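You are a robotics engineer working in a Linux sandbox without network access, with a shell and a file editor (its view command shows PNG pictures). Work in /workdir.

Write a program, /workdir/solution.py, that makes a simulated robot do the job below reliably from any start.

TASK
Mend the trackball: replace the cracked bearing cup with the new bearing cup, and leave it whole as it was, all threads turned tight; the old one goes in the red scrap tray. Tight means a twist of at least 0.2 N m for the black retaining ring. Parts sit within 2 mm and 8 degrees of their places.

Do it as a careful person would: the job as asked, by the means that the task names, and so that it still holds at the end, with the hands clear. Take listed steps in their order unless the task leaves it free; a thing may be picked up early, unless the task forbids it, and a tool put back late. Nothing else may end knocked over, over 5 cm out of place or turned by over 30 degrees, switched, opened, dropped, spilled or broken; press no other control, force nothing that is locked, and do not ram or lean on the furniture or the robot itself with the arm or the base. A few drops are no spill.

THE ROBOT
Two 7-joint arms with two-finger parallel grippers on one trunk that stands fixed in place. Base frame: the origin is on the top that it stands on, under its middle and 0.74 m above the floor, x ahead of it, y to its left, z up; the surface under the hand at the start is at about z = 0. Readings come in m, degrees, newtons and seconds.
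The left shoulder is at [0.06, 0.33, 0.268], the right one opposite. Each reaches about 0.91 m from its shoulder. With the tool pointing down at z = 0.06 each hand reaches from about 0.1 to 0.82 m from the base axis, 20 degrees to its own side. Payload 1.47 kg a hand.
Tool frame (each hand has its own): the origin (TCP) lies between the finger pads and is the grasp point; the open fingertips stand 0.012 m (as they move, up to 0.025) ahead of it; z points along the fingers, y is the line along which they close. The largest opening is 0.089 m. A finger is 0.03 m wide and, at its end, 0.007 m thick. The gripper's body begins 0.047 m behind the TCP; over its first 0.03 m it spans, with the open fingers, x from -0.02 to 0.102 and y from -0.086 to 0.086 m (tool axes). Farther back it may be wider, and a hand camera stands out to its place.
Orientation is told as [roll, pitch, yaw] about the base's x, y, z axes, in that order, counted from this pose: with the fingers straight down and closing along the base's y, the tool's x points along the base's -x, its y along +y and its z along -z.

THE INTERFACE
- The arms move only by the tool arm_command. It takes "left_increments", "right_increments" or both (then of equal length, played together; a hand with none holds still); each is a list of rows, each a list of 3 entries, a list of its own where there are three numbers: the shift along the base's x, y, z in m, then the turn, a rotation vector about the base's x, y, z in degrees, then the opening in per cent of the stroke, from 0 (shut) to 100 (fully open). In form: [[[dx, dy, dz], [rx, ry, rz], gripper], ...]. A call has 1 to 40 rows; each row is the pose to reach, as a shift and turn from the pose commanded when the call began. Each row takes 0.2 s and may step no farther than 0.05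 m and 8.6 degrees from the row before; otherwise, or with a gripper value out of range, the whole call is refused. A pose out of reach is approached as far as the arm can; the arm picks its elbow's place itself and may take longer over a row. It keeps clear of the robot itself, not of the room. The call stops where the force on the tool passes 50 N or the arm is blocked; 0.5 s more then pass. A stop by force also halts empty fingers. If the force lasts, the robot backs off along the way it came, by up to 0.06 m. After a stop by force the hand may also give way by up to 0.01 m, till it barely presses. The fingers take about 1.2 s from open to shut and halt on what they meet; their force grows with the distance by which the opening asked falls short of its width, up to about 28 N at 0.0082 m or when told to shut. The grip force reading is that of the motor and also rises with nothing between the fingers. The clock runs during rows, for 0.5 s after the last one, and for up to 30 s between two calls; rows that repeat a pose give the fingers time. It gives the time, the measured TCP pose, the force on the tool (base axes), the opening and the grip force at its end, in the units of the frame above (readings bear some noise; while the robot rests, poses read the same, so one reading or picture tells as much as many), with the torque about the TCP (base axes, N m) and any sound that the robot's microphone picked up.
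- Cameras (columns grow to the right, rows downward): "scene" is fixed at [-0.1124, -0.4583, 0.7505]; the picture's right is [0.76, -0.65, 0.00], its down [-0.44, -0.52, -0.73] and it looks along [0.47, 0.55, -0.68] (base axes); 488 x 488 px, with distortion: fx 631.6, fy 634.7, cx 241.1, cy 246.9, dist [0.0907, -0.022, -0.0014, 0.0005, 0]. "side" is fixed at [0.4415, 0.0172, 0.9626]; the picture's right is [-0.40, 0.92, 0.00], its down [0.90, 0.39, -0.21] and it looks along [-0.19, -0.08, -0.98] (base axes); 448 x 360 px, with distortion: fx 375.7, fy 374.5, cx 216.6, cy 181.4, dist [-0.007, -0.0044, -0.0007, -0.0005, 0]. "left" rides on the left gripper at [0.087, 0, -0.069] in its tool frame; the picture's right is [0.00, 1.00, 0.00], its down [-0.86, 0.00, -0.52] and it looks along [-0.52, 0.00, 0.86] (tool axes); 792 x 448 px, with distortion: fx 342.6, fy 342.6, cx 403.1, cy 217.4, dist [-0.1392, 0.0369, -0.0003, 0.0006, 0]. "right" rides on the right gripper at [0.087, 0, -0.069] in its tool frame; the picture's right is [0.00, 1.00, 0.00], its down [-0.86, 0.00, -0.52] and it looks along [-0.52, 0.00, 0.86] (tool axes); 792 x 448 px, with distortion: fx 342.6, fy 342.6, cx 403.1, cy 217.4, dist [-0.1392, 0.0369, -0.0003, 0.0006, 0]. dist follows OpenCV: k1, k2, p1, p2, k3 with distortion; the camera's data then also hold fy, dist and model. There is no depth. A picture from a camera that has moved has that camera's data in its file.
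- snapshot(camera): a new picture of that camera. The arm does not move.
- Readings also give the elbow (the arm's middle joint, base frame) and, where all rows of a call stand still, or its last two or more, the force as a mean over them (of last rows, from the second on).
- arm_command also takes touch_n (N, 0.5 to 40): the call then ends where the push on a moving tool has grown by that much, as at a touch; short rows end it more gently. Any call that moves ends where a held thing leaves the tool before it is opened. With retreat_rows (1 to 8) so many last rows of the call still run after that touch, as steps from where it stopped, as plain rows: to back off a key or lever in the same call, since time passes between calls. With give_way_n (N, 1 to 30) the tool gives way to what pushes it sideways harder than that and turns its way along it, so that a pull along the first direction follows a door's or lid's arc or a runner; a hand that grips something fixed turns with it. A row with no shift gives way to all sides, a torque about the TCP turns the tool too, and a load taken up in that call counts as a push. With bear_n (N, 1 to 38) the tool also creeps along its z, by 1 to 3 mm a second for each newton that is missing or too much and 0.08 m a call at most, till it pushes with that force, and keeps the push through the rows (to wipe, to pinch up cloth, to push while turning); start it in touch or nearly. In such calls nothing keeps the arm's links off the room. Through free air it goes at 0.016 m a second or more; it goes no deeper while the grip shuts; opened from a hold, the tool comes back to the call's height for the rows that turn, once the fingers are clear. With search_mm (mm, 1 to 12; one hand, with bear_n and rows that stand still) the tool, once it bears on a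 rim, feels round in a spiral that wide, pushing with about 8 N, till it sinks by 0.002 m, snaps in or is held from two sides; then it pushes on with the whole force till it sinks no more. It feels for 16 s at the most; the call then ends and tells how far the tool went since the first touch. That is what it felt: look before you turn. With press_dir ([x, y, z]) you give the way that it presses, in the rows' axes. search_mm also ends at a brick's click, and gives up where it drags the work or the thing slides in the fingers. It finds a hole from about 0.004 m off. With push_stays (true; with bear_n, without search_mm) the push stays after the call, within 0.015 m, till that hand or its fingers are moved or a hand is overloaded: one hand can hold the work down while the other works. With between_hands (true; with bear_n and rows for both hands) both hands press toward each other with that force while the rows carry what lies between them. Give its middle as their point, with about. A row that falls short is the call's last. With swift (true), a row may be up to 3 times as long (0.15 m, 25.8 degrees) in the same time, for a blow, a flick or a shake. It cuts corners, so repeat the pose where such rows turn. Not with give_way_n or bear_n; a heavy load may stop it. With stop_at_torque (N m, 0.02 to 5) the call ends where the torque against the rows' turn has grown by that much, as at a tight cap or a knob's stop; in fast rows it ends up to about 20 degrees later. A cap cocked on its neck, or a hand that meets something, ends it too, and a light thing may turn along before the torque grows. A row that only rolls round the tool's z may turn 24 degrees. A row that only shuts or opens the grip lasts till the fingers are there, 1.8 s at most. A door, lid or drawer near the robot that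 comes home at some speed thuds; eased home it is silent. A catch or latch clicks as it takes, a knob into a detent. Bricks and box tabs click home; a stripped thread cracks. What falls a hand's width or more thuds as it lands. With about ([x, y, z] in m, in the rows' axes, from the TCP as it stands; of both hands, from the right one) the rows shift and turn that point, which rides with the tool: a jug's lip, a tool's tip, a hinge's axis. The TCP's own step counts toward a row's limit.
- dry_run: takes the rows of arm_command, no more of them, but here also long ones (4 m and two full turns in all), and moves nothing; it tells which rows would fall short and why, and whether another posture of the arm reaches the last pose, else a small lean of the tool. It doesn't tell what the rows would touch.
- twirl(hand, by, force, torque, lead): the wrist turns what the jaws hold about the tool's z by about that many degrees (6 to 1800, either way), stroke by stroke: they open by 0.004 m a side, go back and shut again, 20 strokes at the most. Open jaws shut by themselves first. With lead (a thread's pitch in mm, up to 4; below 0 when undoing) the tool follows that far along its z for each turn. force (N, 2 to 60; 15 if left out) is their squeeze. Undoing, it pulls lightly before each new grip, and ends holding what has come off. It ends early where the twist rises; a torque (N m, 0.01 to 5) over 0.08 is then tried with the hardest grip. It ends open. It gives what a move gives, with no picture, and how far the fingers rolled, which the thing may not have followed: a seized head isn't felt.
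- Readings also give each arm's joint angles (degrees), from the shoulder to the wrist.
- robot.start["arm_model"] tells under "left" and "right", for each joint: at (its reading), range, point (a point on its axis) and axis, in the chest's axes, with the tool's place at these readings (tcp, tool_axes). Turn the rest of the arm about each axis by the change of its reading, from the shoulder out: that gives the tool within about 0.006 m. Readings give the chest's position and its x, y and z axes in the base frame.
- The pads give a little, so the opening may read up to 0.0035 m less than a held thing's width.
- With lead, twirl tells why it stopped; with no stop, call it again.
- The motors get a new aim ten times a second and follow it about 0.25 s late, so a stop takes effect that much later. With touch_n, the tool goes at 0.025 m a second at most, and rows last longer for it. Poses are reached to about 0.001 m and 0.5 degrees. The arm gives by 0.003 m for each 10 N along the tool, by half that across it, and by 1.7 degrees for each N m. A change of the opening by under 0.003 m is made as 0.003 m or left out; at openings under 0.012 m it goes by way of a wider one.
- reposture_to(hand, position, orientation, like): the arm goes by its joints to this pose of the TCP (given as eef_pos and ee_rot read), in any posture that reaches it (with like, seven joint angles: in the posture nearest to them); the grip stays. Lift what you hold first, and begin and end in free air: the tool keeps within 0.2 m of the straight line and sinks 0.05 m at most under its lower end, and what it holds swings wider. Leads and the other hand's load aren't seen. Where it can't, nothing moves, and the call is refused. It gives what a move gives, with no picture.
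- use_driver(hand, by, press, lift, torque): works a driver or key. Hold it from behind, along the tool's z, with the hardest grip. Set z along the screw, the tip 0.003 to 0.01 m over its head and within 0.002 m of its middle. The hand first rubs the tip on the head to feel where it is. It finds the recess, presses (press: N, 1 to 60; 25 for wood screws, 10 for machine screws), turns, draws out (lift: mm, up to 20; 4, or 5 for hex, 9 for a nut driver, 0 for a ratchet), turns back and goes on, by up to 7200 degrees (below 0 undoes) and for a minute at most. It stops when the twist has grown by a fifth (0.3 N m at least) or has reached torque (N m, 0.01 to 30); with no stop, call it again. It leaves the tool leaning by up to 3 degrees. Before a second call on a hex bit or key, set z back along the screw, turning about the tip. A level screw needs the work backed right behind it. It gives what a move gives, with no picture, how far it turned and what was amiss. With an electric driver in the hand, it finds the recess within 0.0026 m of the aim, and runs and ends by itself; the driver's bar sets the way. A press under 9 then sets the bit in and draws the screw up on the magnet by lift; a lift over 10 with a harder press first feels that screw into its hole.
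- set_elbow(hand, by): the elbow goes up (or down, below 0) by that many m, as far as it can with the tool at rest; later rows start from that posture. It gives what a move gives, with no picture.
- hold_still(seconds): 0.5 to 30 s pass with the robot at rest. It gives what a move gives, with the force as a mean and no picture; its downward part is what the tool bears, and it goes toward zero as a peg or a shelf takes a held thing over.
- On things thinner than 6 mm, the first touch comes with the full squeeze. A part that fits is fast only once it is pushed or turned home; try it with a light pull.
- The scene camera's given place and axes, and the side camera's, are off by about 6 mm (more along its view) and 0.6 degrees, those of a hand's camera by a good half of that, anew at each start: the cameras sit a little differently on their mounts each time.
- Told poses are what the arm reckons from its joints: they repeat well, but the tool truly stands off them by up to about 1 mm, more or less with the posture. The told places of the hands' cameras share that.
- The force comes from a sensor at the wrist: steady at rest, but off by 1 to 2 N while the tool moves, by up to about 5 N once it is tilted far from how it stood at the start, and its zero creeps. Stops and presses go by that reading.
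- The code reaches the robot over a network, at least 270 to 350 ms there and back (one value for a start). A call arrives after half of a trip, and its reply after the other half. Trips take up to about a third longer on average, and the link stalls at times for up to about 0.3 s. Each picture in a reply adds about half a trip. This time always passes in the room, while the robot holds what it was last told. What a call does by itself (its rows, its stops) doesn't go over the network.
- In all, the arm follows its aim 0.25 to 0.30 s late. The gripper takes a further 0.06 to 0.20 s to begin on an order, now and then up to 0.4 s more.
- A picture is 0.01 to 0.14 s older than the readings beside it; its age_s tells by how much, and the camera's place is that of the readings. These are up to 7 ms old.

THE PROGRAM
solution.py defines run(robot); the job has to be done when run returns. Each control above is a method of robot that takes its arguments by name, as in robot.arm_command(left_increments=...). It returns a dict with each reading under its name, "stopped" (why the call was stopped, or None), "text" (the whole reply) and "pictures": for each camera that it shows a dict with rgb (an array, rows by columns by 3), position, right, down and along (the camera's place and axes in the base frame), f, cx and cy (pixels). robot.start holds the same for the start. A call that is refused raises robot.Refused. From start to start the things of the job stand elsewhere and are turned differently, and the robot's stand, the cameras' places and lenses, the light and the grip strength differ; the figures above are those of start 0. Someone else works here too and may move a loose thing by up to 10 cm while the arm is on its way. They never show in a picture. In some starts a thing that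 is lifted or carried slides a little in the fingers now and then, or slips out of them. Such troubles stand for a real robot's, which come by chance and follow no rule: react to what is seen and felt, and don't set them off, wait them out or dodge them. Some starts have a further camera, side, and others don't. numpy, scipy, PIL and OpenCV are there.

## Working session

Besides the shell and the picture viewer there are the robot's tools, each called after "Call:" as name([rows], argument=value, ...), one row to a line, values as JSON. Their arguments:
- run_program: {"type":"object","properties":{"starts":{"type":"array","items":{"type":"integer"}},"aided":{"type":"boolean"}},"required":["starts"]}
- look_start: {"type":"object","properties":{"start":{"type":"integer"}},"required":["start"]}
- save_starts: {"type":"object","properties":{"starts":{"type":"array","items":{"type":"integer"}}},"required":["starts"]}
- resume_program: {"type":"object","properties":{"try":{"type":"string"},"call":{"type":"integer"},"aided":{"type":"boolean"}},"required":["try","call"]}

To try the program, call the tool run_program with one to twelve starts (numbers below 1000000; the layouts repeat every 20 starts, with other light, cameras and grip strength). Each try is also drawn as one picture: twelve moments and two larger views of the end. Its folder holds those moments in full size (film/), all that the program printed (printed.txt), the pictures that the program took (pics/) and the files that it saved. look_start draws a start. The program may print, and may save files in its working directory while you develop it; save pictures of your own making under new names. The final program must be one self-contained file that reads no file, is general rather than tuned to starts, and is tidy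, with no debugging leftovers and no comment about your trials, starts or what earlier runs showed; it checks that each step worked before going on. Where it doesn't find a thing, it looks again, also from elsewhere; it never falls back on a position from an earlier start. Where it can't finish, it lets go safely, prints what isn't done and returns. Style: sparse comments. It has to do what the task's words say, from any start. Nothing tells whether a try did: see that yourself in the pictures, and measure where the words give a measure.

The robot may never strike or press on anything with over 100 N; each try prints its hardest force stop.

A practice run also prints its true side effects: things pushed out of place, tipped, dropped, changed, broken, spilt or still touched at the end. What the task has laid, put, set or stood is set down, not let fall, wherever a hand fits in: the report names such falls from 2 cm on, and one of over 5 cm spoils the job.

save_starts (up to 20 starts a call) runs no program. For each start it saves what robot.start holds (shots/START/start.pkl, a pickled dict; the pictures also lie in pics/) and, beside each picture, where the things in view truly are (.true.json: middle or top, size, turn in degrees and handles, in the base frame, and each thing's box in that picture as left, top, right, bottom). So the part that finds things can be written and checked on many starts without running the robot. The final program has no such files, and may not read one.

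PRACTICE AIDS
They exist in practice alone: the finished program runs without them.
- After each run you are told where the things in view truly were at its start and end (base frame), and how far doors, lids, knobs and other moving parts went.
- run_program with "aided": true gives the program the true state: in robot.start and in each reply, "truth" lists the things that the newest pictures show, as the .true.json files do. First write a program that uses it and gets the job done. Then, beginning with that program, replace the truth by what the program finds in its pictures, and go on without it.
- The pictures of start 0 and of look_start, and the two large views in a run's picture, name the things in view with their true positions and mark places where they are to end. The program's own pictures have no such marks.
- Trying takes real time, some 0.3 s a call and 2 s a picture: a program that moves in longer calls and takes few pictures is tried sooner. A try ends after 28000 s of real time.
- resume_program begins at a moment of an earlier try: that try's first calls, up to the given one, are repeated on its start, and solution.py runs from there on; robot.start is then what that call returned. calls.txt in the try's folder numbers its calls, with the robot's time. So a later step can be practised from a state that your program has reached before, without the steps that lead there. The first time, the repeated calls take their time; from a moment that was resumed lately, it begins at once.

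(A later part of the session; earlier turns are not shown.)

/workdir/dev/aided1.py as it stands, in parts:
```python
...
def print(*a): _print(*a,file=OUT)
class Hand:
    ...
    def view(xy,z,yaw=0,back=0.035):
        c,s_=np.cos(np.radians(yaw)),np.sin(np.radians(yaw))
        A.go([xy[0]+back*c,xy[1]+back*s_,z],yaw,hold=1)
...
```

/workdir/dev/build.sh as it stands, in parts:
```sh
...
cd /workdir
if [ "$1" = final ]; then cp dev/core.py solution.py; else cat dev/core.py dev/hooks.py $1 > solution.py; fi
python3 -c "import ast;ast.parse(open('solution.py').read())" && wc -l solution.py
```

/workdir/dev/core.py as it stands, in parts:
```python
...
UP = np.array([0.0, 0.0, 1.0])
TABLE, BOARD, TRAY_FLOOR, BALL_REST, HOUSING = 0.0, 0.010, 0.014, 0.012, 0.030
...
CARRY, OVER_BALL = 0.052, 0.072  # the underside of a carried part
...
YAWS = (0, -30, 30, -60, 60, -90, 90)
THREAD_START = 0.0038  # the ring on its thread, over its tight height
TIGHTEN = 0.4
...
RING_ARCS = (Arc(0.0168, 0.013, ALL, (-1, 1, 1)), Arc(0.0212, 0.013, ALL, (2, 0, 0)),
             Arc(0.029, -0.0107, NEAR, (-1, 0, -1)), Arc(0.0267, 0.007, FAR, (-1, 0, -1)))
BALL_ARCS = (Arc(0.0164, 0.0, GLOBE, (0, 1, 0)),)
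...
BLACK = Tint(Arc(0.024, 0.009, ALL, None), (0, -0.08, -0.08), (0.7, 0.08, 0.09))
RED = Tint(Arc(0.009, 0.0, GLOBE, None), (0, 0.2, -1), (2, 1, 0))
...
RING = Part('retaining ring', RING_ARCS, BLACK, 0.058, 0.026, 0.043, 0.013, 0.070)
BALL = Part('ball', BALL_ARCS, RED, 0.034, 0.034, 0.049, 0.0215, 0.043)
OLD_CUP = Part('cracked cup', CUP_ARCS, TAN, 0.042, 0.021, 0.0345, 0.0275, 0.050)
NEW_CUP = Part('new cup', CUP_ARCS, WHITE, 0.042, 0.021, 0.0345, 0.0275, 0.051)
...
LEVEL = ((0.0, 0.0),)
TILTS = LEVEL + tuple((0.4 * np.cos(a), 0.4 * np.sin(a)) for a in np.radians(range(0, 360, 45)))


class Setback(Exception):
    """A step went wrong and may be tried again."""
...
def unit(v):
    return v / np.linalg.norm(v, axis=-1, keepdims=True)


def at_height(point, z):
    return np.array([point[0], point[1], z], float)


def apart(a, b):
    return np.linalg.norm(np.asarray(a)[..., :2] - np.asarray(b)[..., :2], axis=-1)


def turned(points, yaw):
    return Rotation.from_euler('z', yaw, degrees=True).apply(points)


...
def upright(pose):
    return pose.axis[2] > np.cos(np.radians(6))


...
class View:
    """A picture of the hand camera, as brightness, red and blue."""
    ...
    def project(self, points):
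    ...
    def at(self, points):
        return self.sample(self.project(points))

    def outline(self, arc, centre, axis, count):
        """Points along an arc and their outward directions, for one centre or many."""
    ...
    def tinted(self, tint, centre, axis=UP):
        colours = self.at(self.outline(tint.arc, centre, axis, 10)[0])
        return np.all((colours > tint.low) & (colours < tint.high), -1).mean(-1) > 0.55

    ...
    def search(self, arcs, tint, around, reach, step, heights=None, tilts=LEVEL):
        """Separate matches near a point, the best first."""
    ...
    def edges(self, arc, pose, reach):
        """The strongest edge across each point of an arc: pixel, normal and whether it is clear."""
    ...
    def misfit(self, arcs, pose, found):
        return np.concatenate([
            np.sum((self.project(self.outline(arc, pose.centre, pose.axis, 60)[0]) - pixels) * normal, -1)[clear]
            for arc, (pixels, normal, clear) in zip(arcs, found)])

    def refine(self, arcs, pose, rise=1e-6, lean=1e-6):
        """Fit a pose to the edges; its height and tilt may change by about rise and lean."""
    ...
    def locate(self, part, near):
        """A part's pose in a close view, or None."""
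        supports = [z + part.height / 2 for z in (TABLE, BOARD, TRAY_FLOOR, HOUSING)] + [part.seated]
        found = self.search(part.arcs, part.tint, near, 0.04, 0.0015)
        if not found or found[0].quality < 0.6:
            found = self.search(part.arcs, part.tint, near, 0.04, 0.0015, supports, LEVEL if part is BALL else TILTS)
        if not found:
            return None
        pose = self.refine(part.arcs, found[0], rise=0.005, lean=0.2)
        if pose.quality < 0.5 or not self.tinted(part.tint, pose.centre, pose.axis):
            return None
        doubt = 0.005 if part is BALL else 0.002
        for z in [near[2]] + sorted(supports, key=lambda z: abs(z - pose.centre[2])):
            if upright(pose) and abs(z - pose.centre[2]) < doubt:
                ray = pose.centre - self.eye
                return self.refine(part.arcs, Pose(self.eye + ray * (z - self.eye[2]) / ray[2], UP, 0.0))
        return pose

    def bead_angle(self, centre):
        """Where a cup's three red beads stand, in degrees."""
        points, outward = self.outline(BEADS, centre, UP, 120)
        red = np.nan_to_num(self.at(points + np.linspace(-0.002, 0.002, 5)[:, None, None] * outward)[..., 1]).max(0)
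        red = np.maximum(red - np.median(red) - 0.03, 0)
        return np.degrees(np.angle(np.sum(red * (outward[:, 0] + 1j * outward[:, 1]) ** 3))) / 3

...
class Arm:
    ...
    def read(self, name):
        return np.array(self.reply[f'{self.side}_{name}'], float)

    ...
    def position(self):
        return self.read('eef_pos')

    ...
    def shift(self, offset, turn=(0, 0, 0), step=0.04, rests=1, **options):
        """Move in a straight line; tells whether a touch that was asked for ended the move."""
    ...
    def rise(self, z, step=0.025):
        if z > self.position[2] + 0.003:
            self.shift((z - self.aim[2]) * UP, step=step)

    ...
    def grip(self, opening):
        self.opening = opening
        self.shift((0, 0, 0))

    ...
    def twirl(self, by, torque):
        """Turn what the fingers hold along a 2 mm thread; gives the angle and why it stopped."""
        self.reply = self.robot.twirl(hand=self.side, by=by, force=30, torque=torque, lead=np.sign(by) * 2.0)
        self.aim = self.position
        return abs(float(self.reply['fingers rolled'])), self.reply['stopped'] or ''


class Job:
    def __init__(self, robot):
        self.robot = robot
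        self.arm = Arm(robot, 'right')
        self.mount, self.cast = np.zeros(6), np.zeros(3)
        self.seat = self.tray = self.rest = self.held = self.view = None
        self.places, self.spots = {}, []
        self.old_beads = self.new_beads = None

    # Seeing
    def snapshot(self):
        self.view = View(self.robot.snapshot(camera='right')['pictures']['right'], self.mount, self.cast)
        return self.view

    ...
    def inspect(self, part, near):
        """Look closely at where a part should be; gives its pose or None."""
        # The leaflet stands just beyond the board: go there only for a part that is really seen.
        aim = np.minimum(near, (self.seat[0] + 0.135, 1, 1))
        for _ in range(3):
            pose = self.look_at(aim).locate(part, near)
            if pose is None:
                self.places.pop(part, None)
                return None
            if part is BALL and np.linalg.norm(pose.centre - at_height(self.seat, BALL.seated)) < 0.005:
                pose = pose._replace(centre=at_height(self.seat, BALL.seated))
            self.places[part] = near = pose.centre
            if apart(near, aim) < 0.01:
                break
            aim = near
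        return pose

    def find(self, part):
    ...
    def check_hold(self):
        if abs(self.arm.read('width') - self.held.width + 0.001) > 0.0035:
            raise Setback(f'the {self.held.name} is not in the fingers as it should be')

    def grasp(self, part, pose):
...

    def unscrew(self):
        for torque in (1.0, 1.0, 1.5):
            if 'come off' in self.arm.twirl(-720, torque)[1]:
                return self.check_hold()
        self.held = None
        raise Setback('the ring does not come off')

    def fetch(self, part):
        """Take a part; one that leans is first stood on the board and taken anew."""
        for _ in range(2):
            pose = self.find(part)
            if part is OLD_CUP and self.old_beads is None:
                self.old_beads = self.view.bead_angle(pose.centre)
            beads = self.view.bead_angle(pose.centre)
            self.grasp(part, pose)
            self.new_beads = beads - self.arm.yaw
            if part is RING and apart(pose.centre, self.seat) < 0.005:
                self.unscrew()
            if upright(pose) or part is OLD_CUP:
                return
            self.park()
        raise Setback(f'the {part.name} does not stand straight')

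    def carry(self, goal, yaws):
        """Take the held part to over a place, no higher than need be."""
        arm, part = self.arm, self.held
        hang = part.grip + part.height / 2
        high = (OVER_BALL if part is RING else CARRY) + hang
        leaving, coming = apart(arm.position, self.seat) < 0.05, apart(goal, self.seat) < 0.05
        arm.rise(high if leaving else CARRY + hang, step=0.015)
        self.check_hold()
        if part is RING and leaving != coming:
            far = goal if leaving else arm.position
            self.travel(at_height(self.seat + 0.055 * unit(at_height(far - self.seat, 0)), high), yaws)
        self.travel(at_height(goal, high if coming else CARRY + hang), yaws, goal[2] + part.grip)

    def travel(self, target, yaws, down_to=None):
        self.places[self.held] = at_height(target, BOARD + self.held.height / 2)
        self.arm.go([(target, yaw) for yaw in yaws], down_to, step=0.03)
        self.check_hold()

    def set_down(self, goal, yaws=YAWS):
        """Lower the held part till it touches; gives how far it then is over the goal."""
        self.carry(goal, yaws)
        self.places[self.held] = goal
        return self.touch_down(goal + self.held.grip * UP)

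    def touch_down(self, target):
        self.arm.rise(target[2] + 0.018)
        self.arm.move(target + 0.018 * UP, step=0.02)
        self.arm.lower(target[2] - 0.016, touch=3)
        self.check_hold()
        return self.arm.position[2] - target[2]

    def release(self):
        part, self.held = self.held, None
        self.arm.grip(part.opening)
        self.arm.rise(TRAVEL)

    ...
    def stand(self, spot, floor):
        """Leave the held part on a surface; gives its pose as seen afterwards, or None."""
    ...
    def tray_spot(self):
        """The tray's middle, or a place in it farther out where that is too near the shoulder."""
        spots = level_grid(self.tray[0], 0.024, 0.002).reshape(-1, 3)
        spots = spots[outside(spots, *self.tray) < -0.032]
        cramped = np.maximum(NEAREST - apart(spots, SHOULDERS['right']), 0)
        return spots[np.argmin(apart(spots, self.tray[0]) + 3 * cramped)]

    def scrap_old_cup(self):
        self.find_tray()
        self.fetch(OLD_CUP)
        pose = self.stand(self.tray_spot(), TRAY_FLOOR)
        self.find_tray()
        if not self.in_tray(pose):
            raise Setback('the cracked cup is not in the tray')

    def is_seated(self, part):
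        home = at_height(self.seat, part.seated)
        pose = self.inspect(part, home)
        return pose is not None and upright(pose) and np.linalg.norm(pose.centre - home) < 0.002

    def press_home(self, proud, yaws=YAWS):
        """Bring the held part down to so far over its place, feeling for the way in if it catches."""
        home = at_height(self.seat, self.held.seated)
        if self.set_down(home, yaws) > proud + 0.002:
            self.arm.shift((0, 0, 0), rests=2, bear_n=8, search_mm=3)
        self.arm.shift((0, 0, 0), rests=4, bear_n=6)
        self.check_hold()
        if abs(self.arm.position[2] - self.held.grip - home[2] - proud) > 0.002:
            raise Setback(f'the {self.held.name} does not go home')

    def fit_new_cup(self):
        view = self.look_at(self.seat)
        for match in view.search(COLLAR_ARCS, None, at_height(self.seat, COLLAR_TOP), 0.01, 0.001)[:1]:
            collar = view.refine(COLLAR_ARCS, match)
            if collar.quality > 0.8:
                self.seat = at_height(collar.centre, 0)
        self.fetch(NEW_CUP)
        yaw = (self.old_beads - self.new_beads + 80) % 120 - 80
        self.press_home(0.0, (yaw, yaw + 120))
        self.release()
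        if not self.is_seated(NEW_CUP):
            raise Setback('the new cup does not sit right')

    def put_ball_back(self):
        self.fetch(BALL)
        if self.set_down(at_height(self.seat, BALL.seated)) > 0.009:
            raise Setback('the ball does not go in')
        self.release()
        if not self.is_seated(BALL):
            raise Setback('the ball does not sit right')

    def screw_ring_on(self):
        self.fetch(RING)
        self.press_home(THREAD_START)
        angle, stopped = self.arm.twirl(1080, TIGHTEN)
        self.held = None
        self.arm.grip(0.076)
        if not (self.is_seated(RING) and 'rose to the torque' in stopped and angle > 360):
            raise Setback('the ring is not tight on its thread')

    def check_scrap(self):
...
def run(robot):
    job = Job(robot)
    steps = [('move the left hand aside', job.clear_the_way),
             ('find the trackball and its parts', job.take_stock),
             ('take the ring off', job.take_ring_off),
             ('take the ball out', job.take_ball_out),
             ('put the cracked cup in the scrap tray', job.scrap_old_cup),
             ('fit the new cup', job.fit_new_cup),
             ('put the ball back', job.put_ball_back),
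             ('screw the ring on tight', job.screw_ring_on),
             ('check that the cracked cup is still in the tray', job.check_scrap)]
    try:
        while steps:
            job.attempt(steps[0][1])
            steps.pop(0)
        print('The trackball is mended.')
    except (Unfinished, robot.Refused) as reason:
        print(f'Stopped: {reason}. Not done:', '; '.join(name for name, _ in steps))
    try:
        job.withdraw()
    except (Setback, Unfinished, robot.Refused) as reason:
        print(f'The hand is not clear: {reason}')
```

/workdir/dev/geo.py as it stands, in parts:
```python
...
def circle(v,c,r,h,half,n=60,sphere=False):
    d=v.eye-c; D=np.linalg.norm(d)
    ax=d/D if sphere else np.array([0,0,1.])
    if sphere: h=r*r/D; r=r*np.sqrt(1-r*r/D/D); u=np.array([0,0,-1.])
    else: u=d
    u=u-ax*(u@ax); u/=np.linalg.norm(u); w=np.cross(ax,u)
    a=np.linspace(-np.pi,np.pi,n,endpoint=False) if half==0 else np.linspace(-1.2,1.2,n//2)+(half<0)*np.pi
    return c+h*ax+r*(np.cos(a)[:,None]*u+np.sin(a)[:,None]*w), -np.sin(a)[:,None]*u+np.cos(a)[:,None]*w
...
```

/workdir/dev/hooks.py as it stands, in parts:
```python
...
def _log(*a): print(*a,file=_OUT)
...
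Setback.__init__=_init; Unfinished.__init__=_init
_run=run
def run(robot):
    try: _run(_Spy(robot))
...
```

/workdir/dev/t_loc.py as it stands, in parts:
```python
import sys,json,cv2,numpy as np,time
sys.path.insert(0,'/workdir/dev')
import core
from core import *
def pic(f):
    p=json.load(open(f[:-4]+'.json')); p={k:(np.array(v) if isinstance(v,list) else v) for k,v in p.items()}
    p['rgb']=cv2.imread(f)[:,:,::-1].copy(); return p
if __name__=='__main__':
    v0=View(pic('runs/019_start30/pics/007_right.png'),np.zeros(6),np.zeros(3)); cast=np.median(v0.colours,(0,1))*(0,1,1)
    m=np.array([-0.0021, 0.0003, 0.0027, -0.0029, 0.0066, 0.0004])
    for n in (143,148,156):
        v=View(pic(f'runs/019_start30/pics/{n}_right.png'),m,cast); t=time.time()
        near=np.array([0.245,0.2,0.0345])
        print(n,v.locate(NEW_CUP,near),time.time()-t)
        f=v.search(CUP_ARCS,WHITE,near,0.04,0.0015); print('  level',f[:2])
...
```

View /workdir/v/d1.png

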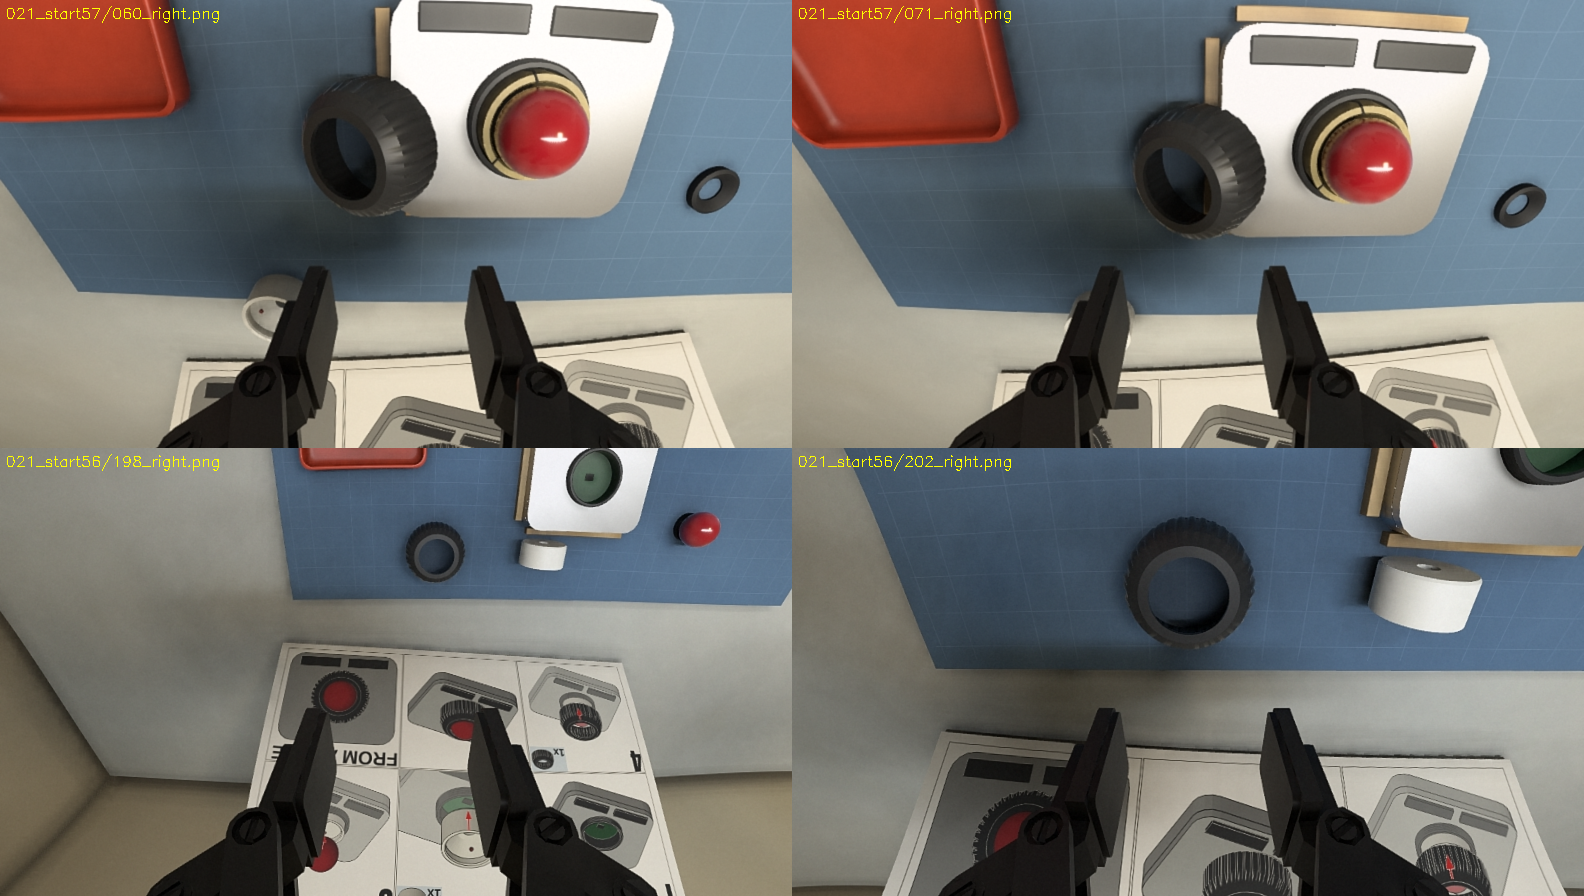

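```bash
cd /workdir && cat > /tmp/t1.py <<'E'
import sys; sys.path.insert(0,'/workdir/dev')
from t_loc import *
v0=View(pic('runs/021_start57/pics/007_right.png'),np.zeros(6),np.zeros(3)); cast=np.median(v0.colours,(0,1))*(0,1,1)
m=np.array([0.0009, -0.0021, -0.0048, 0.0023, 0.0002, 0.0])
ims=[]
for n in ('060','071','079'):
    v=View(pic(f'runs/021_start57/pics/{n}_right.png'),m,cast); t=time.time()
    near=np.array([0.31,-0.06,0.023])
    f=v.search(RING_ARCS,BLACK,near,0.04,0.0015); print('  level',f[:1])
    f=v.search(RING_ARCS,BLACK,near,0.04,0.0015,[0.013,0.023,0.027,0.043],TILTS); print('  tilt',f[:2],time.time()-t)
    p=v.refine(RING_ARCS,f[0],0.005,0.2); print('  ',p,v.tinted(BLACK,p.centre,p.axis))
    p2=v.refine(RING_ARCS,p,0.005,0.2); print('  ',p2,v.tinted(BLACK,p2.centre,p2.axis))
    im=cv2.resize(v.picture['rgb'][:,:,::-1],None,fx=3,fy=3)
    im=(255*(im/255.)**0.6).astype(np.uint8)
    for pp,c in ((f[0],(0,255,255)),(p,(0,255,0))):
      for a in RING_ARCS:
        for q in v.project(v.outline(a,pp.centre,pp.axis,60)[0]): cv2.circle(im,tuple(int(x) for x in (q+.5)*3),1,c,-1)
    c=((v.project(p.centre)+.5)*3).astype(int); ims.append(im[c[1]-260:c[1]+260,c[0]-260:c[0]+260])
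cv2.imwrite('v/d2.png',np.hstack(ims))
E
python3 /tmp/t1.py
```

```text
  level [Pose(centre=array([ 0.3075, -0.0715,  0.023 ]), axis=array([0., 0., 1.]), quality=np.float64(0.23294667899608612))]
  tilt [Pose(centre=array([ 0.306, -0.067,  0.043]), axis=array([ 0.        , -0.38941834,  0.92106099]), quality=np.float64(0.380817711353302)), Pose(centre=array([ 0.3165, -0.0385,  0.027 ]), axis=array([ 0.        , -0.38941834,  0.92106099]), quality=np.float64(0.2584574818611145))] 0.8232223987579346
   Pose(centre=array([ 0.30573722, -0.06807382,  0.04294258]), axis=array([-0.04002629, -0.3367375 ,  0.94074744]), quality=np.float64(0.35555555555555557)) True
   Pose(centre=array([ 0.30576219, -0.06807056,  0.04278935]), axis=array([-0.04152758, -0.33677146,  0.94067021]), quality=np.float64(0.3388888888888889)) True
  level [Pose(centre=array([ 0.309 , -0.0715,  0.023 ]), axis=array([0., 0., 1.]), quality=np.float64(0.25353434681892395))]
  tilt [Pose(centre=array([ 0.303, -0.067,  0.043]), axis=array([ 0.        , -0.38941834,  0.92106099]), quality=np.float64(0.4304882287979126)), Pose(centre=array([ 0.27  , -0.0385,  0.023 ]), axis=array([-0.27536035,  0.27536035,  0.92106099]), quality=np.float64(0.23757362365722656))] 0.7218632698059082
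   Pose(centre=array([ 0.30437252, -0.06749177,  0.03992991]), axis=array([ 0.03102648, -0.38959852,  0.92046203]), quality=np.float64(0.42777777777777776)) True
   Pose(centre=array([ 0.3064331 , -0.06778078,  0.03706065]), axis=array([-0.07741359, -0.39501831,  0.91540574]), quality=np.float64(0.4166666666666667)) True
  level [Pose(centre=array([ 0.3075, -0.0715,  0.023 ]), axis=array([0., 0., 1.]), quality=np.float64(0.28437939286231995))]
  tilt [Pose(centre=array([ 0.3045, -0.067 ,  0.043 ]), axis=array([ 0.        , -0.38941834,  0.92106099]), quality=np.float64(0.4616408050060272)), Pose(centre=array([ 0.2835, -0.043 ,  0.043 ]), axis=array([-0.27536035, -0.27536035,  0.92106099]), quality=np.float64(0.26269081234931946))] 0.7198708057403564
   Pose(centre=array([ 0.30431249, -0.06752257,  0.04012993]), axis=array([ 0.03460993, -0.38087238,  0.92397964]), quality=np.float64(0.4166666666666667)) True
   Pose(centre=array([ 0.30630746, -0.06763575,  0.03754936]), axis=array([-0.08332391, -0.39530181,  0.91476423]), quality=np.float64(0.4722222222222222)) True
```

View /workdir/v/d2.png

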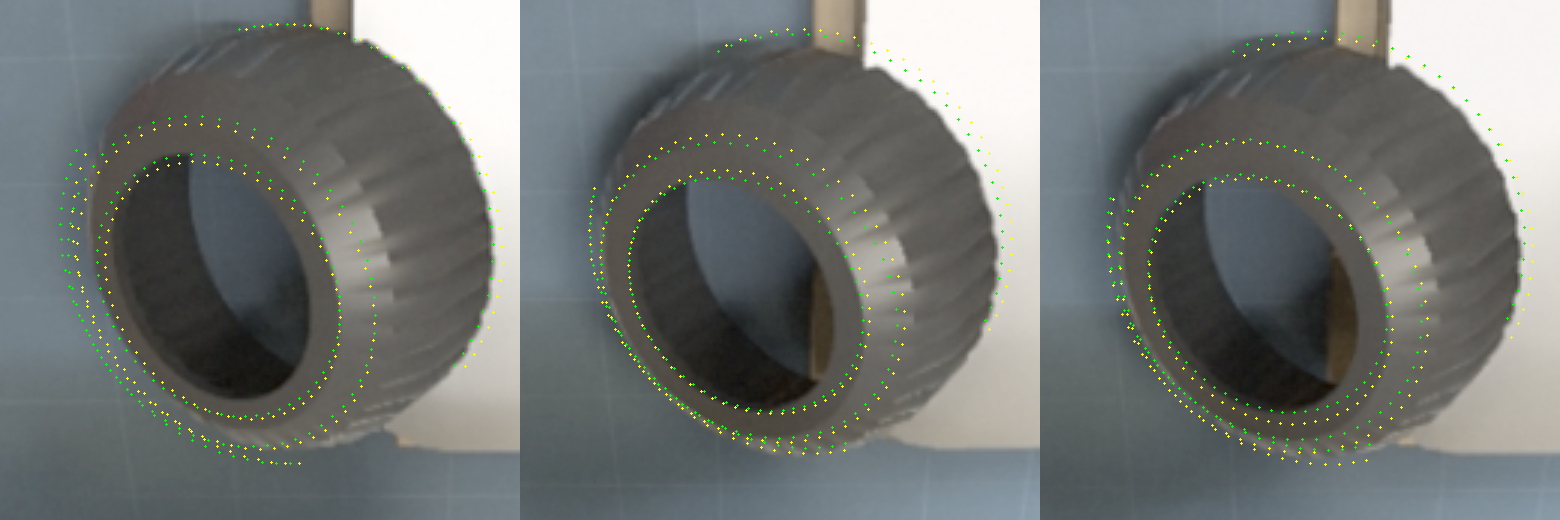

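```bash
cd /workdir && cp dev/core.py dev/core_v2.py && python3 - <<'E'
s=open('dev/core.py').read()
def rep(a,b):
    global s
    assert s.count(a)==1,(s.count(a),a)
    s=s.replace(a,b)
rep('''TILTS = LEVEL + tuple((0.4 * np.cos(a), 0.4 * np.sin(a)) for a in np.radians(range(0, 360, 45)))
''','''TILTS = LEVEL + tuple((0.45 * np.cos(a), 0.45 * np.sin(a)) for a in np.radians(range(0, 360, 45)))
FINE_TILTS = tuple((0.15 * i, 0.15 * j) for i in range(-5, 6) for j in range(-5, 6) if i * i + j * j <= 26)
''')
rep('''        if not found or found[0].quality < 0.6:
            found = self.search(part.arcs, part.tint, near, 0.04, 0.0015, supports, LEVEL if part is BALL else TILTS)
        if not found:
''','''        if not found or found[0].quality < 0.6:
            found = self.search(part.arcs, part.tint, near, 0.04, 0.0015, supports, LEVEL if part is BALL else TILTS)
            if found and part is not BALL:
                heights = [found[0].centre[2] + 0.004 * k for k in range(-3, 4)]
                found = self.search(part.arcs, part.tint, found[0].centre, 0.0075, 0.0015, heights, FINE_TILTS)
        if not found:
''')
rep("        self.old_beads = self.new_beads = None\n","        self.old_beads = None\n")
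rep('''    def unscrew(self):
        for torque in (1.0, 1.0, 1.5):
            if 'come off' in self.arm.twirl(-720, torque)[1]:
                return self.check_hold()
        self.held = None
        raise Setback('the ring does not come off')
''','''    def unscrew(self, pose):
        self.held = None
        if pose.centre[2] > RING.seated + 0.0015:
            # A ring that only lies on its thread gives no sign of coming off, so it is started first.
            self.arm.shift((0, 0, 0), rests=4, bear_n=6)
            self.arm.twirl(150, TIGHTEN)
        for torque in (1.0, 1.0, 1.5):
            stopped = self.arm.twirl(-720, torque)[1]
            if 'come off' in stopped:
                self.held = RING
                return self.check_hold()
            if 'nothing' in stopped:
                break
        raise Setback('the ring does not come off')
''')
rep('''        """Take a part; one that leans is first stood on the board and taken anew."""
        for _ in range(2):
            pose = self.find(part)
            if part is OLD_CUP and self.old_beads is None:
                self.old_beads = self.view.bead_angle(pose.centre)
            beads = self.view.bead_angle(pose.centre)
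            self.grasp(part, pose)
            self.new_beads = beads - self.arm.yaw
            if part is RING and apart(pose.centre, self.seat) < 0.005:
                self.unscrew()
            if upright(pose) or part is OLD_CUP:
                return
''','''        """Take a part and tell how it stood; one that leans is first stood on the board."""
        for _ in range(2):
            pose = self.find(part)
            self.grasp(part, pose)
            if upright(pose):
                if part is RING and apart(pose.centre, self.seat) < 0.005:
                    self.unscrew(pose)
                return pose
''')
rep('''        high = (OVER_BALL if part is RING else CARRY) + hang
        leaving, coming = apart(arm.position, self.seat) < 0.05, apart(goal, self.seat) < 0.05
        arm.rise(high if leaving else CARRY + hang, step=0.015)
        self.check_hold()
        if part is RING and leaving != coming:
            far = goal if leaving else arm.position
            self.travel(at_height(self.seat + 0.055 * unit(at_height(far - self.seat, 0)), high), yaws)
        self.travel(at_height(goal, high if coming else CARRY + hang), yaws, goal[2] + part.grip)
''','''        way = np.linspace(at_height(arm.position, CARRY + hang), at_height(goal, CARRY + hang), 60)
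        ball_in = part is not BALL and apart(self.places.get(BALL, self.seat), self.seat) < 0.03
        over = np.flatnonzero((apart(way, self.seat) < 0.06) & ball_in)
        way[over, 2] = OVER_BALL + hang
        arm.rise(way[0, 2], step=0.015)
        self.check_hold()
        for k in sorted({*over[:1], *over[-1:]} - {0, len(way) - 1}):
            self.travel(way[k], yaws)
        self.travel(way[-1], yaws, goal[2] + part.grip)
''')
rep('''        for _ in range(3):
            seen = self.snapshot().search(BALL_ARCS, RED, goal + 0.002 * UP, 0.018, 0.0008)
            if not seen or apart(seen[0].centre, goal) < 0.0035:
                return
            self.touch_down(at_height(self.arm.position + goal - seen[0].centre, goal[2] + BALL.grip))
''','''        along_pads = turned([1, 0, 0], self.arm.yaw)
        for _ in range(3):
            seen = self.snapshot().search(BALL_ARCS, RED, goal + 0.002 * UP, 0.018, 0.0008)
            slid = (seen[0].centre - goal) @ along_pads if seen else 0
            if abs(slid) < 0.0035:
                return
            self.touch_down(at_height(self.arm.position - slid * along_pads, goal[2] + BALL.grip))
''')
rep('''        self.fetch(OLD_CUP)
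        pose = self.stand(self.tray_spot(), TRAY_FLOOR)
''','''        pose = self.fetch(OLD_CUP)
        if self.old_beads is None:
            self.old_beads = self.view.bead_angle(pose.centre)
        pose = self.stand(self.tray_spot(), TRAY_FLOOR)
''')
rep('''    def is_seated(self, part):
        home = at_height(self.seat, part.seated)
        pose = self.inspect(part, home)
        return pose is not None and upright(pose) and np.linalg.norm(pose.centre - home) < 0.002

    def press_home(self, proud, yaws=YAWS):
        """Bring the held part down to so far over its place, feeling for the way in if it catches."""
        home = at_height(self.seat, self.held.seated)
        if self.set_down(home, yaws) > proud + 0.002:
            self.arm.shift((0, 0, 0), rests=2, bear_n=8, search_mm=3)
        self.arm.shift((0, 0, 0), rests=4, bear_n=6)
        self.check_hold()
        if abs(self.arm.position[2] - self.held.grip - home[2] - proud) > 0.002:
            raise Setback(f'the {self.held.name} does not go home')
''','''    def check_seated(self, part, proud=0.0):
        home = at_height(self.seat, part.seated + proud)
        pose = self.inspect(part, home)
        if pose is None or not upright(pose) or np.linalg.norm(pose.centre - home) > 0.002:
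            raise Setback(f'the {part.name} does not sit right')
        return pose

    def press_home(self, proud=0.0, yaws=YAWS):
        """Leave the held part so far over its place, feeling for the way in if it catches."""
        part, home = self.held, at_height(self.seat, self.held.seated + proud)
        if self.set_down(home, yaws) > 0.002:
            self.arm.shift((0, 0, 0), rests=2, bear_n=8, search_mm=3)
        self.arm.shift((0, 0, 0), rests=4, bear_n=6)
        self.check_hold()
        if self.arm.position[2] - part.grip - home[2] > 0.005:
            raise Setback(f'the {part.name} does not go home')
        self.release()
        return self.check_seated(part, proud)
''')
rep('''        self.fetch(NEW_CUP)
        yaw = (self.old_beads - self.new_beads + 80) % 120 - 80
        self.press_home(0.0, (yaw, yaw + 120))
        self.release()
        if not self.is_seated(NEW_CUP):
            raise Setback('the new cup does not sit right')
''','''        pose = self.fetch(NEW_CUP)
        yaw = (self.arm.yaw + self.old_beads - self.view.bead_angle(pose.centre) + 80) % 120 - 80
        self.press_home(yaws=(yaw, yaw + 120))
''')
rep('''        if not self.is_seated(BALL):
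            raise Setback('the ball does not sit right')
''','''        self.check_seated(BALL)
''')
rep('''        self.press_home(THREAD_START)
        angle, stopped = self.arm.twirl(1080, TIGHTEN)
        self.held = None
        self.arm.grip(0.076)
        if not (self.is_seated(RING) and 'rose to the torque' in stopped and angle > 360):
            raise Setback('the ring is not tight on its thread')
''','''        self.grasp(RING, self.press_home(THREAD_START))
        self.held = None
        self.arm.shift((0, 0, 0), rests=4, bear_n=6)
        angle, stopped = self.arm.twirl(1080, TIGHTEN)
        self.arm.grip(0.076)
        self.check_seated(RING)
        if 'rose to the torque' not in stopped or angle < 360:
            raise Setback('the ring is not tight on its thread')
''')
rep('''    except (Unfinished, robot.Refused) as reason:
        print(f'Stopped''','''    except Exception as reason:
        print(f'Stopped''')
open('dev/core.py','w').write(s)
h=open('dev/hooks.py').read()
h=h.replace("_run=run\n","_att=Job.attempt\ndef _a(self,step):\n    try: return _att(self,step)\n    except Unfinished: raise\n    except Exception: _log('!!! CRASH',_tb.format_exc()); raise\nJob.attempt=_a\n_run=run\n")
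open('dev/hooks.py','w').write(h)
E
cat > /tmp/t2.py <<'E'
import sys; sys.path.insert(0,'/workdir/dev')
from t_loc import *
v0=View(pic('runs/021_start57/pics/007_right.png'),np.zeros(6),np.zeros(3)); cast=np.median(v0.colours,(0,1))*(0,1,1)
m=np.array([0.0009, -0.0021, -0.0048, 0.0023, 0.0002, 0.0])
for n in ('060','068','071','079','082'):
    v=View(pic(f'runs/021_start57/pics/{n}_right.png'),m,cast); t=time.time()
    print(n,v.locate(RING,np.array([0.31,-0.06,0.023])),round(time.time()-t,1))
E
python3 /tmp/t2.py; python3 dev/t_loc.py | grep -v "^  "
```

```text
060 None 4.1
068 None 4.2
071 None 4.1
079 None 4.3
082 None 4.4
143 Pose(centre=array([0.24517377, 0.20053083, 0.04220222]), axis=array([ 0.32470328, -0.28914044,  0.90053628]), quality=np.float64(0.7857142857142857)) 6.652944087982178
148 Pose(centre=array([0.2453201 , 0.20070455, 0.04203072]), axis=array([ 0.32415128, -0.2869585 ,  0.90143262]), quality=np.float64(0.8047619047619048)) 6.355141639709473
156 Pose(centre=array([0.24490447, 0.20077608, 0.04257989]), axis=array([ 0.32687062, -0.28988239,  0.89951309]), quality=np.float64(0.7714285714285715)) 6.2144811153411865
```

```bash
cd /workdir && cat > /tmp/t1.py <<'E'
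import sys; sys.path.insert(0,'/workdir/dev')
from t_loc import *
v0=View(pic('runs/021_start57/pics/007_right.png'),np.zeros(6),np.zeros(3)); cast=np.median(v0.colours,(0,1))*(0,1,1)
m=np.array([0.0009, -0.0021, -0.0048, 0.0023, 0.0002, 0.0])
ims=[]
for n in ('060','071','079'):
    v=View(pic(f'runs/021_start57/pics/{n}_right.png'),m,cast); t=time.time()
    near=np.array([0.31,-0.06,0.023])
    f=v.search(RING_ARCS,BLACK,near,0.04,0.0015,[0.013,0.023,0.027,0.043],TILTS); print('  tilt',f[:1],time.time()-t)
    f=v.search(RING_ARCS,BLACK,f[0].centre,0.0075,0.0015,[f[0].centre[2] + 0.004 * k for k in range(-3, 4)],FINE_TILTS); print('  fine',f[:1],time.time()-t)
    p=v.refine(RING_ARCS,f[0],0.005,0.2); print('  ',p,v.tinted(BLACK,p.centre,p.axis))
    for a in RING_ARCS:
        fo=[v.edges(a,p,2)]; print('     arc',fo[0][2].mean().round(2),(np.abs(v.misfit([a],p,fo))<1).sum()/len(fo[0][2]))
    im=cv2.resize(v.picture['rgb'][:,:,::-1],None,fx=3,fy=3)
    im=(255*(im/255.)**0.6).astype(np.uint8)
    for pp,c in ((f[0],(0,255,255)),(p,(0,255,0))):
      for a in RING_ARCS:
        for q in v.project(v.outline(a,pp.centre,pp.axis,60)[0]): cv2.circle(im,tuple(int(x) for x in (q+.5)*3),1,c,-1)
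    c=((v.project(p.centre)+.5)*3).astype(int); ims.append(im[c[1]-260:c[1]+260,c[0]-260:c[0]+260])
cv2.imwrite('v/d2.png',np.hstack(ims))
E
python3 /tmp/t1.py
```

```text
  tilt [Pose(centre=array([ 0.306 , -0.0655,  0.043 ]), axis=array([ 0.        , -0.43496553,  0.9004471 ]), quality=np.float64(0.37004584074020386))] 0.9173009395599365
  fine [Pose(centre=array([ 0.306, -0.067,  0.035]), axis=array([ 0.        , -0.43496553,  0.9004471 ]), quality=np.float64(0.4468368887901306))] 4.473817348480225
   Pose(centre=array([ 0.30700207, -0.06739314,  0.03610586]), axis=array([-0.02711493, -0.41060691,  0.91140921]), quality=np.float64(0.42777777777777776)) True
     arc 0.75 0.55
     arc 0.17 0.06666666666666667
     arc 1.0 0.8
     arc 0.97 0.6333333333333333
  tilt [Pose(centre=array([ 0.3045, -0.067 ,  0.043 ]), axis=array([ 0.        , -0.43496553,  0.9004471 ]), quality=np.float64(0.46585792303085327))] 0.7471387386322021
  fine [Pose(centre=array([ 0.306 , -0.0685,  0.035 ]), axis=array([ 0.        , -0.29552021,  0.95533649]), quality=np.float64(0.48572424054145813))] 4.128767728805542
   Pose(centre=array([ 0.30648826, -0.06773761,  0.03717084]), axis=array([-0.08862492, -0.40278348,  0.91099456]), quality=np.float64(0.4222222222222222)) True
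     arc 0.73 0.6333333333333333
     arc 0.28 0.18333333333333332
     arc 0.97 0.8
     arc 0.2 0.16666666666666666
  tilt [Pose(centre=array([ 0.3045, -0.067 ,  0.043 ]), axis=array([ 0.        , -0.43496553,  0.9004471 ]), quality=np.float64(0.46691399812698364))] 0.8268706798553467
  fine [Pose(centre=array([ 0.3045, -0.0685,  0.039 ]), axis=array([ 0.        , -0.29552021,  0.95533649]), quality=np.float64(0.4932604134082794))] 4.478395462036133
   Pose(centre=array([ 0.3043293 , -0.06755751,  0.04001247]), axis=array([ 0.03375664, -0.37821075,  0.92510384]), quality=np.float64(0.38333333333333336)) True
     arc 0.68 0.65
     arc 0.32 0.21666666666666667
     arc 0.4 0.23333333333333334
     arc 0.63 0.4666666666666667
```

View /workdir/v/d2.png

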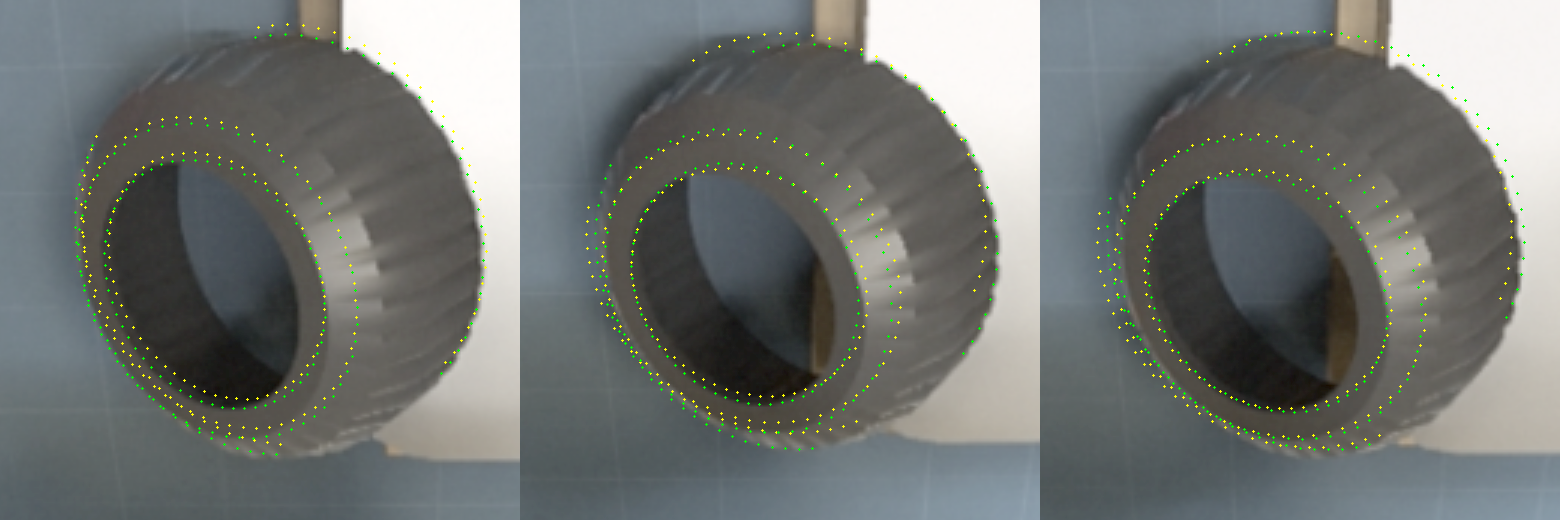

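```bash
cd /workdir && cat > /tmp/t3.py <<'E'
import sys,glob,re; sys.path.insert(0,'/workdir/dev')
from t_loc import *
from multiprocessing import Pool
def one(run):
    txt=open(run+'/out.txt').read()
    m=np.array(eval(re.search(r'= mount (\[.*?\])',txt).group(1)))
    H=np.array(eval(re.search(r'house=\((\[.*?\])',txt).group(1)))
    fs=sorted(glob.glob(run+'/pics/*_right.png'))[1:]
    v0=View(pic(fs[0]),np.zeros(6),np.zeros(3)); cast=np.median(v0.colours,(0,1))*(0,1,1)
    out=[]
    for f in fs[11:-3]:
        v=View(pic(f),m,cast)
        if v.eye[2]>0.2: continue
        for name,c in (('seat',H),('rest',H+(0.04,0.125,0))):
            if apart(v.eye+(0.05,0,0),c)>0.03: continue
            near=at_height(c,0.043)
            fo=v.search(RING_ARCS,BLACK,near,0.04,0.0015,[0.013,0.023,0.027,0.043],TILTS)
            if not fo: continue
            fo=v.search(RING_ARCS,BLACK,fo[0].centre,0.0075,0.0015,[fo[0].centre[2] + 0.004 * k for k in range(-3, 4)],FINE_TILTS)
            p=v.refine(RING_ARCS,fo[0],0.005,0.2)
            col=v.at(v.outline(BLACK.arc,p.centre,p.axis,30)[0]); fr=np.all((col>BLACK.low)&(col<BLACK.high),-1).mean()
            out.append(f'{f[5:-10]} {name} search {fo[0].quality:.2f} q {p.quality:.2f} tint {fr:.2f} d {np.round(p.centre-at_height(c,0),3)} tilt {np.degrees(np.arccos(p.axis[2])):.0f}')
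    return out
if __name__=='__main__':
    with Pool(6) as P:
        for o in P.map(one,sorted(glob.glob('runs/019_*'))+['runs/020_start51','runs/020_start52']): print('\n'.join(o))
E
nproc; time python3 /tmp/t3.py
```

```text
2
019_start27/pics/065 seat search 0.69 q 0.41 tint 0.67 d [ 0.005 -0.001  0.039] tilt 44
019_start27/pics/090 seat search 0.66 q 0.39 tint 0.83 d [ 0.002 -0.001  0.031] tilt 19
019_start27/pics/113 seat search 0.34 q 0.12 tint 0.43 d [-0.033 -0.031  0.026] tilt 13
019_start27/pics/143 seat search 0.34 q 0.14 tint 0.37 d [-0.031 -0.031  0.033] tilt 34
019_start27/pics/163 seat search 0.73 q 0.46 tint 0.90 d [ 0.002 -0.     0.032] tilt 21
019_start27/pics/187 seat search 0.74 q 0.36 tint 0.87 d [ 0.001 -0.001  0.032] tilt 18
019_start27/pics/212 seat search 0.71 q 0.75 tint 1.00 d [-0.001 -0.001  0.045] tilt 0
019_start27/pics/216 seat search 0.68 q 0.72 tint 1.00 d [-0.001 -0.     0.045] tilt 0
019_start30/pics/071 seat search 0.71 q 0.37 tint 0.57 d [0.005 0.001 0.041] tilt 44
019_start30/pics/099 seat search 0.69 q 0.38 tint 0.60 d [0.005 0.    0.041] tilt 47
019_start30/pics/122 seat search 0.48 q 0.33 tint 0.53 d [0.012 0.001 0.004] tilt 39
019_start30/pics/143 seat search 0.47 q 0.19 tint 0.53 d [0.004 0.001 0.022] tilt 19
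019_start30/pics/148 seat search 0.51 q 0.19 tint 0.67 d [0.003 0.001 0.024] tilt 23
019_start30/pics/156 seat search 0.54 q 0.28 tint 0.60 d [0.003 0.002 0.019] tilt 17
019_start30/pics/173 seat search 0.57 q 0.23 tint 0.60 d [ 0.003 -0.     0.021] tilt 19
019_start30/pics/183 seat search 0.50 q 0.23 tint 0.53 d [0.004 0.001 0.022] tilt 24
019_start30/pics/191 seat search 0.50 q 0.22 tint 0.63 d [0.003 0.001 0.023] tilt 24
019_start30/pics/195 seat search 0.47 q 0.19 tint 0.53 d [0.001 0.001 0.041] tilt 18
019_start30/pics/212 seat search 0.53 q 0.30 tint 0.57 d [0.004 0.001 0.021] tilt 24
019_start30/pics/223 seat search 0.45 q 0.23 tint 0.37 d [-0.003  0.002  0.044] tilt 9
019_start30/pics/230 seat search 0.46 q 0.17 tint 0.63 d [0.003 0.001 0.023] tilt 21
019_start30/pics/234 seat search 0.49 q 0.31 tint 0.57 d [0.003 0.002 0.019] tilt 16
019_start30/pics/252 seat search 0.55 q 0.34 tint 0.63 d [0.005 0.001 0.018] tilt 20
019_start30/pics/262 seat search 0.50 q 0.16 tint 0.30 d [0.002 0.001 0.029] tilt 28
019_start30/pics/269 seat search 0.53 q 0.23 tint 0.57 d [0.004 0.001 0.022] tilt 24
019_start30/pics/272 seat search 0.50 q 0.07 tint 0.20 d [-0.002  0.001  0.042] tilt 18
019_start44/pics/066 seat search 0.61 q 0.46 tint 0.87 d [0.001 0.001 0.035] tilt 17
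019_start44/pics/082 rest search 0.36 q 0.31 tint 0.43 d [0.019 0.001 0.006] tilt 20
019_start44/pics/094 seat search 0.65 q 0.41 tint 0.87 d [0.002 0.001 0.033] tilt 18
019_start44/pics/117 seat search 0.29 q 0.18 tint 0.67 d [ 0.028 -0.035  0.02 ] tilt 16
019_start44/pics/139 seat search 0.78 q 0.35 tint 0.77 d [0.005 0.    0.04 ] tilt 45
019_start44/pics/159 seat search 0.73 q 0.41 tint 0.80 d [0.005 0.001 0.04 ] tilt 44
019_start45/pics/066 seat search 0.64 q 0.39 tint 0.70 d [0.004 0.    0.04 ] tilt 44
019_start45/pics/096 seat search 0.64 q 0.45 tint 0.97 d [ 0.002 -0.     0.033] tilt 18
019_start45/pics/118 seat search 0.42 q 0.42 tint 0.57 d [0.006 0.    0.01 ] tilt 33
019_start45/pics/149 seat search 0.45 q 0.33 tint 0.53 d [ 0.012 -0.     0.002] tilt 42
019_start45/pics/169 seat search 0.74 q 0.51 tint 0.90 d [0.002 0.    0.033] tilt 19
019_start45/pics/189 seat search 0.67 q 0.52 tint 0.93 d [0.002 0.    0.031] tilt 18
019_start46/pics/070 seat search 0.67 q 0.36 tint 0.63 d [0.006 0.001 0.038] tilt 44
019_start46/pics/099 seat search 0.74 q 0.41 tint 0.63 d [0.007 0.001 0.036] tilt 45
019_start46/pics/121 seat search 0.35 q 0.19 tint 0.67 d [-0.026 -0.034  0.018] tilt 10
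019_start46/pics/162 seat search 0.72 q 0.43 tint 0.90 d [0.004 0.001 0.032] tilt 19
019_start46/pics/186 seat search 0.75 q 0.43 tint 0.87 d [0.007 0.001 0.035] tilt 40
019_start46/pics/190 seat search 0.75 q 0.39 tint 0.87 d [0.006 0.001 0.039] tilt 43
019_start46/pics/210 seat search 0.70 q 0.51 tint 0.93 d [0.003 0.001 0.033] tilt 24
019_start47/pics/066 seat search 0.64 q 0.47 tint 0.83 d [ 0.002 -0.     0.033] tilt 17
019_start47/pics/083 rest search 0.42 q 0.29 tint 0.40 d [0.019 0.    0.004] tilt 27
019_start47/pics/096 seat search 0.73 q 0.37 tint 0.83 d [0.003 0.    0.032] tilt 18
019_start47/pics/118 seat search 0.42 q 0.35 tint 0.63 d [0.004 0.001 0.014] tilt 29
019_start47/pics/140 seat search 0.72 q 0.42 tint 0.83 d [0.006 0.001 0.035] tilt 39
019_start47/pics/164 seat search 0.72 q 0.50 tint 0.83 d [0.002 0.    0.035] tilt 16
020_start51/pics/066 seat search 0.63 q 0.50 tint 0.93 d [0.004 0.    0.031] tilt 17
020_start51/pics/103 seat search 0.71 q 0.28 tint 0.83 d [0.002 0.001 0.036] tilt 17
020_start51/pics/127 seat search 0.48 q 0.37 tint 0.67 d [0.012 0.001 0.004] tilt 44
020_start51/pics/161 seat search 0.45 q 0.41 tint 0.90 d [0.009 0.    0.017] tilt 47
020_start51/pics/183 seat search 0.75 q 0.34 tint 0.87 d [ 0.005 -0.001  0.042] tilt 46
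020_start51/pics/201 seat search 0.66 q 0.56 tint 0.93 d [ 0.004 -0.     0.032] tilt 18
020_start52/pics/067 seat search 0.70 q 0.39 tint 0.73 d [0.005 0.    0.04 ] tilt 44
020_start52/pics/091 seat search 0.78 q 0.42 tint 0.73 d [0.006 0.    0.035] tilt 43
020_start52/pics/114 seat search 0.42 q 0.18 tint 0.33 d [0.002 0.001 0.02 ] tilt 31
020_start52/pics/147 seat search 0.41 q 0.24 tint 0.33 d [0.001 0.001 0.021] tilt 30
020_start52/pics/167 seat search 0.74 q 0.43 tint 0.93 d [0.003 0.001 0.032] tilt 19
020_start52/pics/186 seat search 0.73 q 0.44 tint 0.90 d [0.007 0.001 0.035] tilt 40
real	1m57.044s
user	3m47.005s
sys	0m0.874s
```

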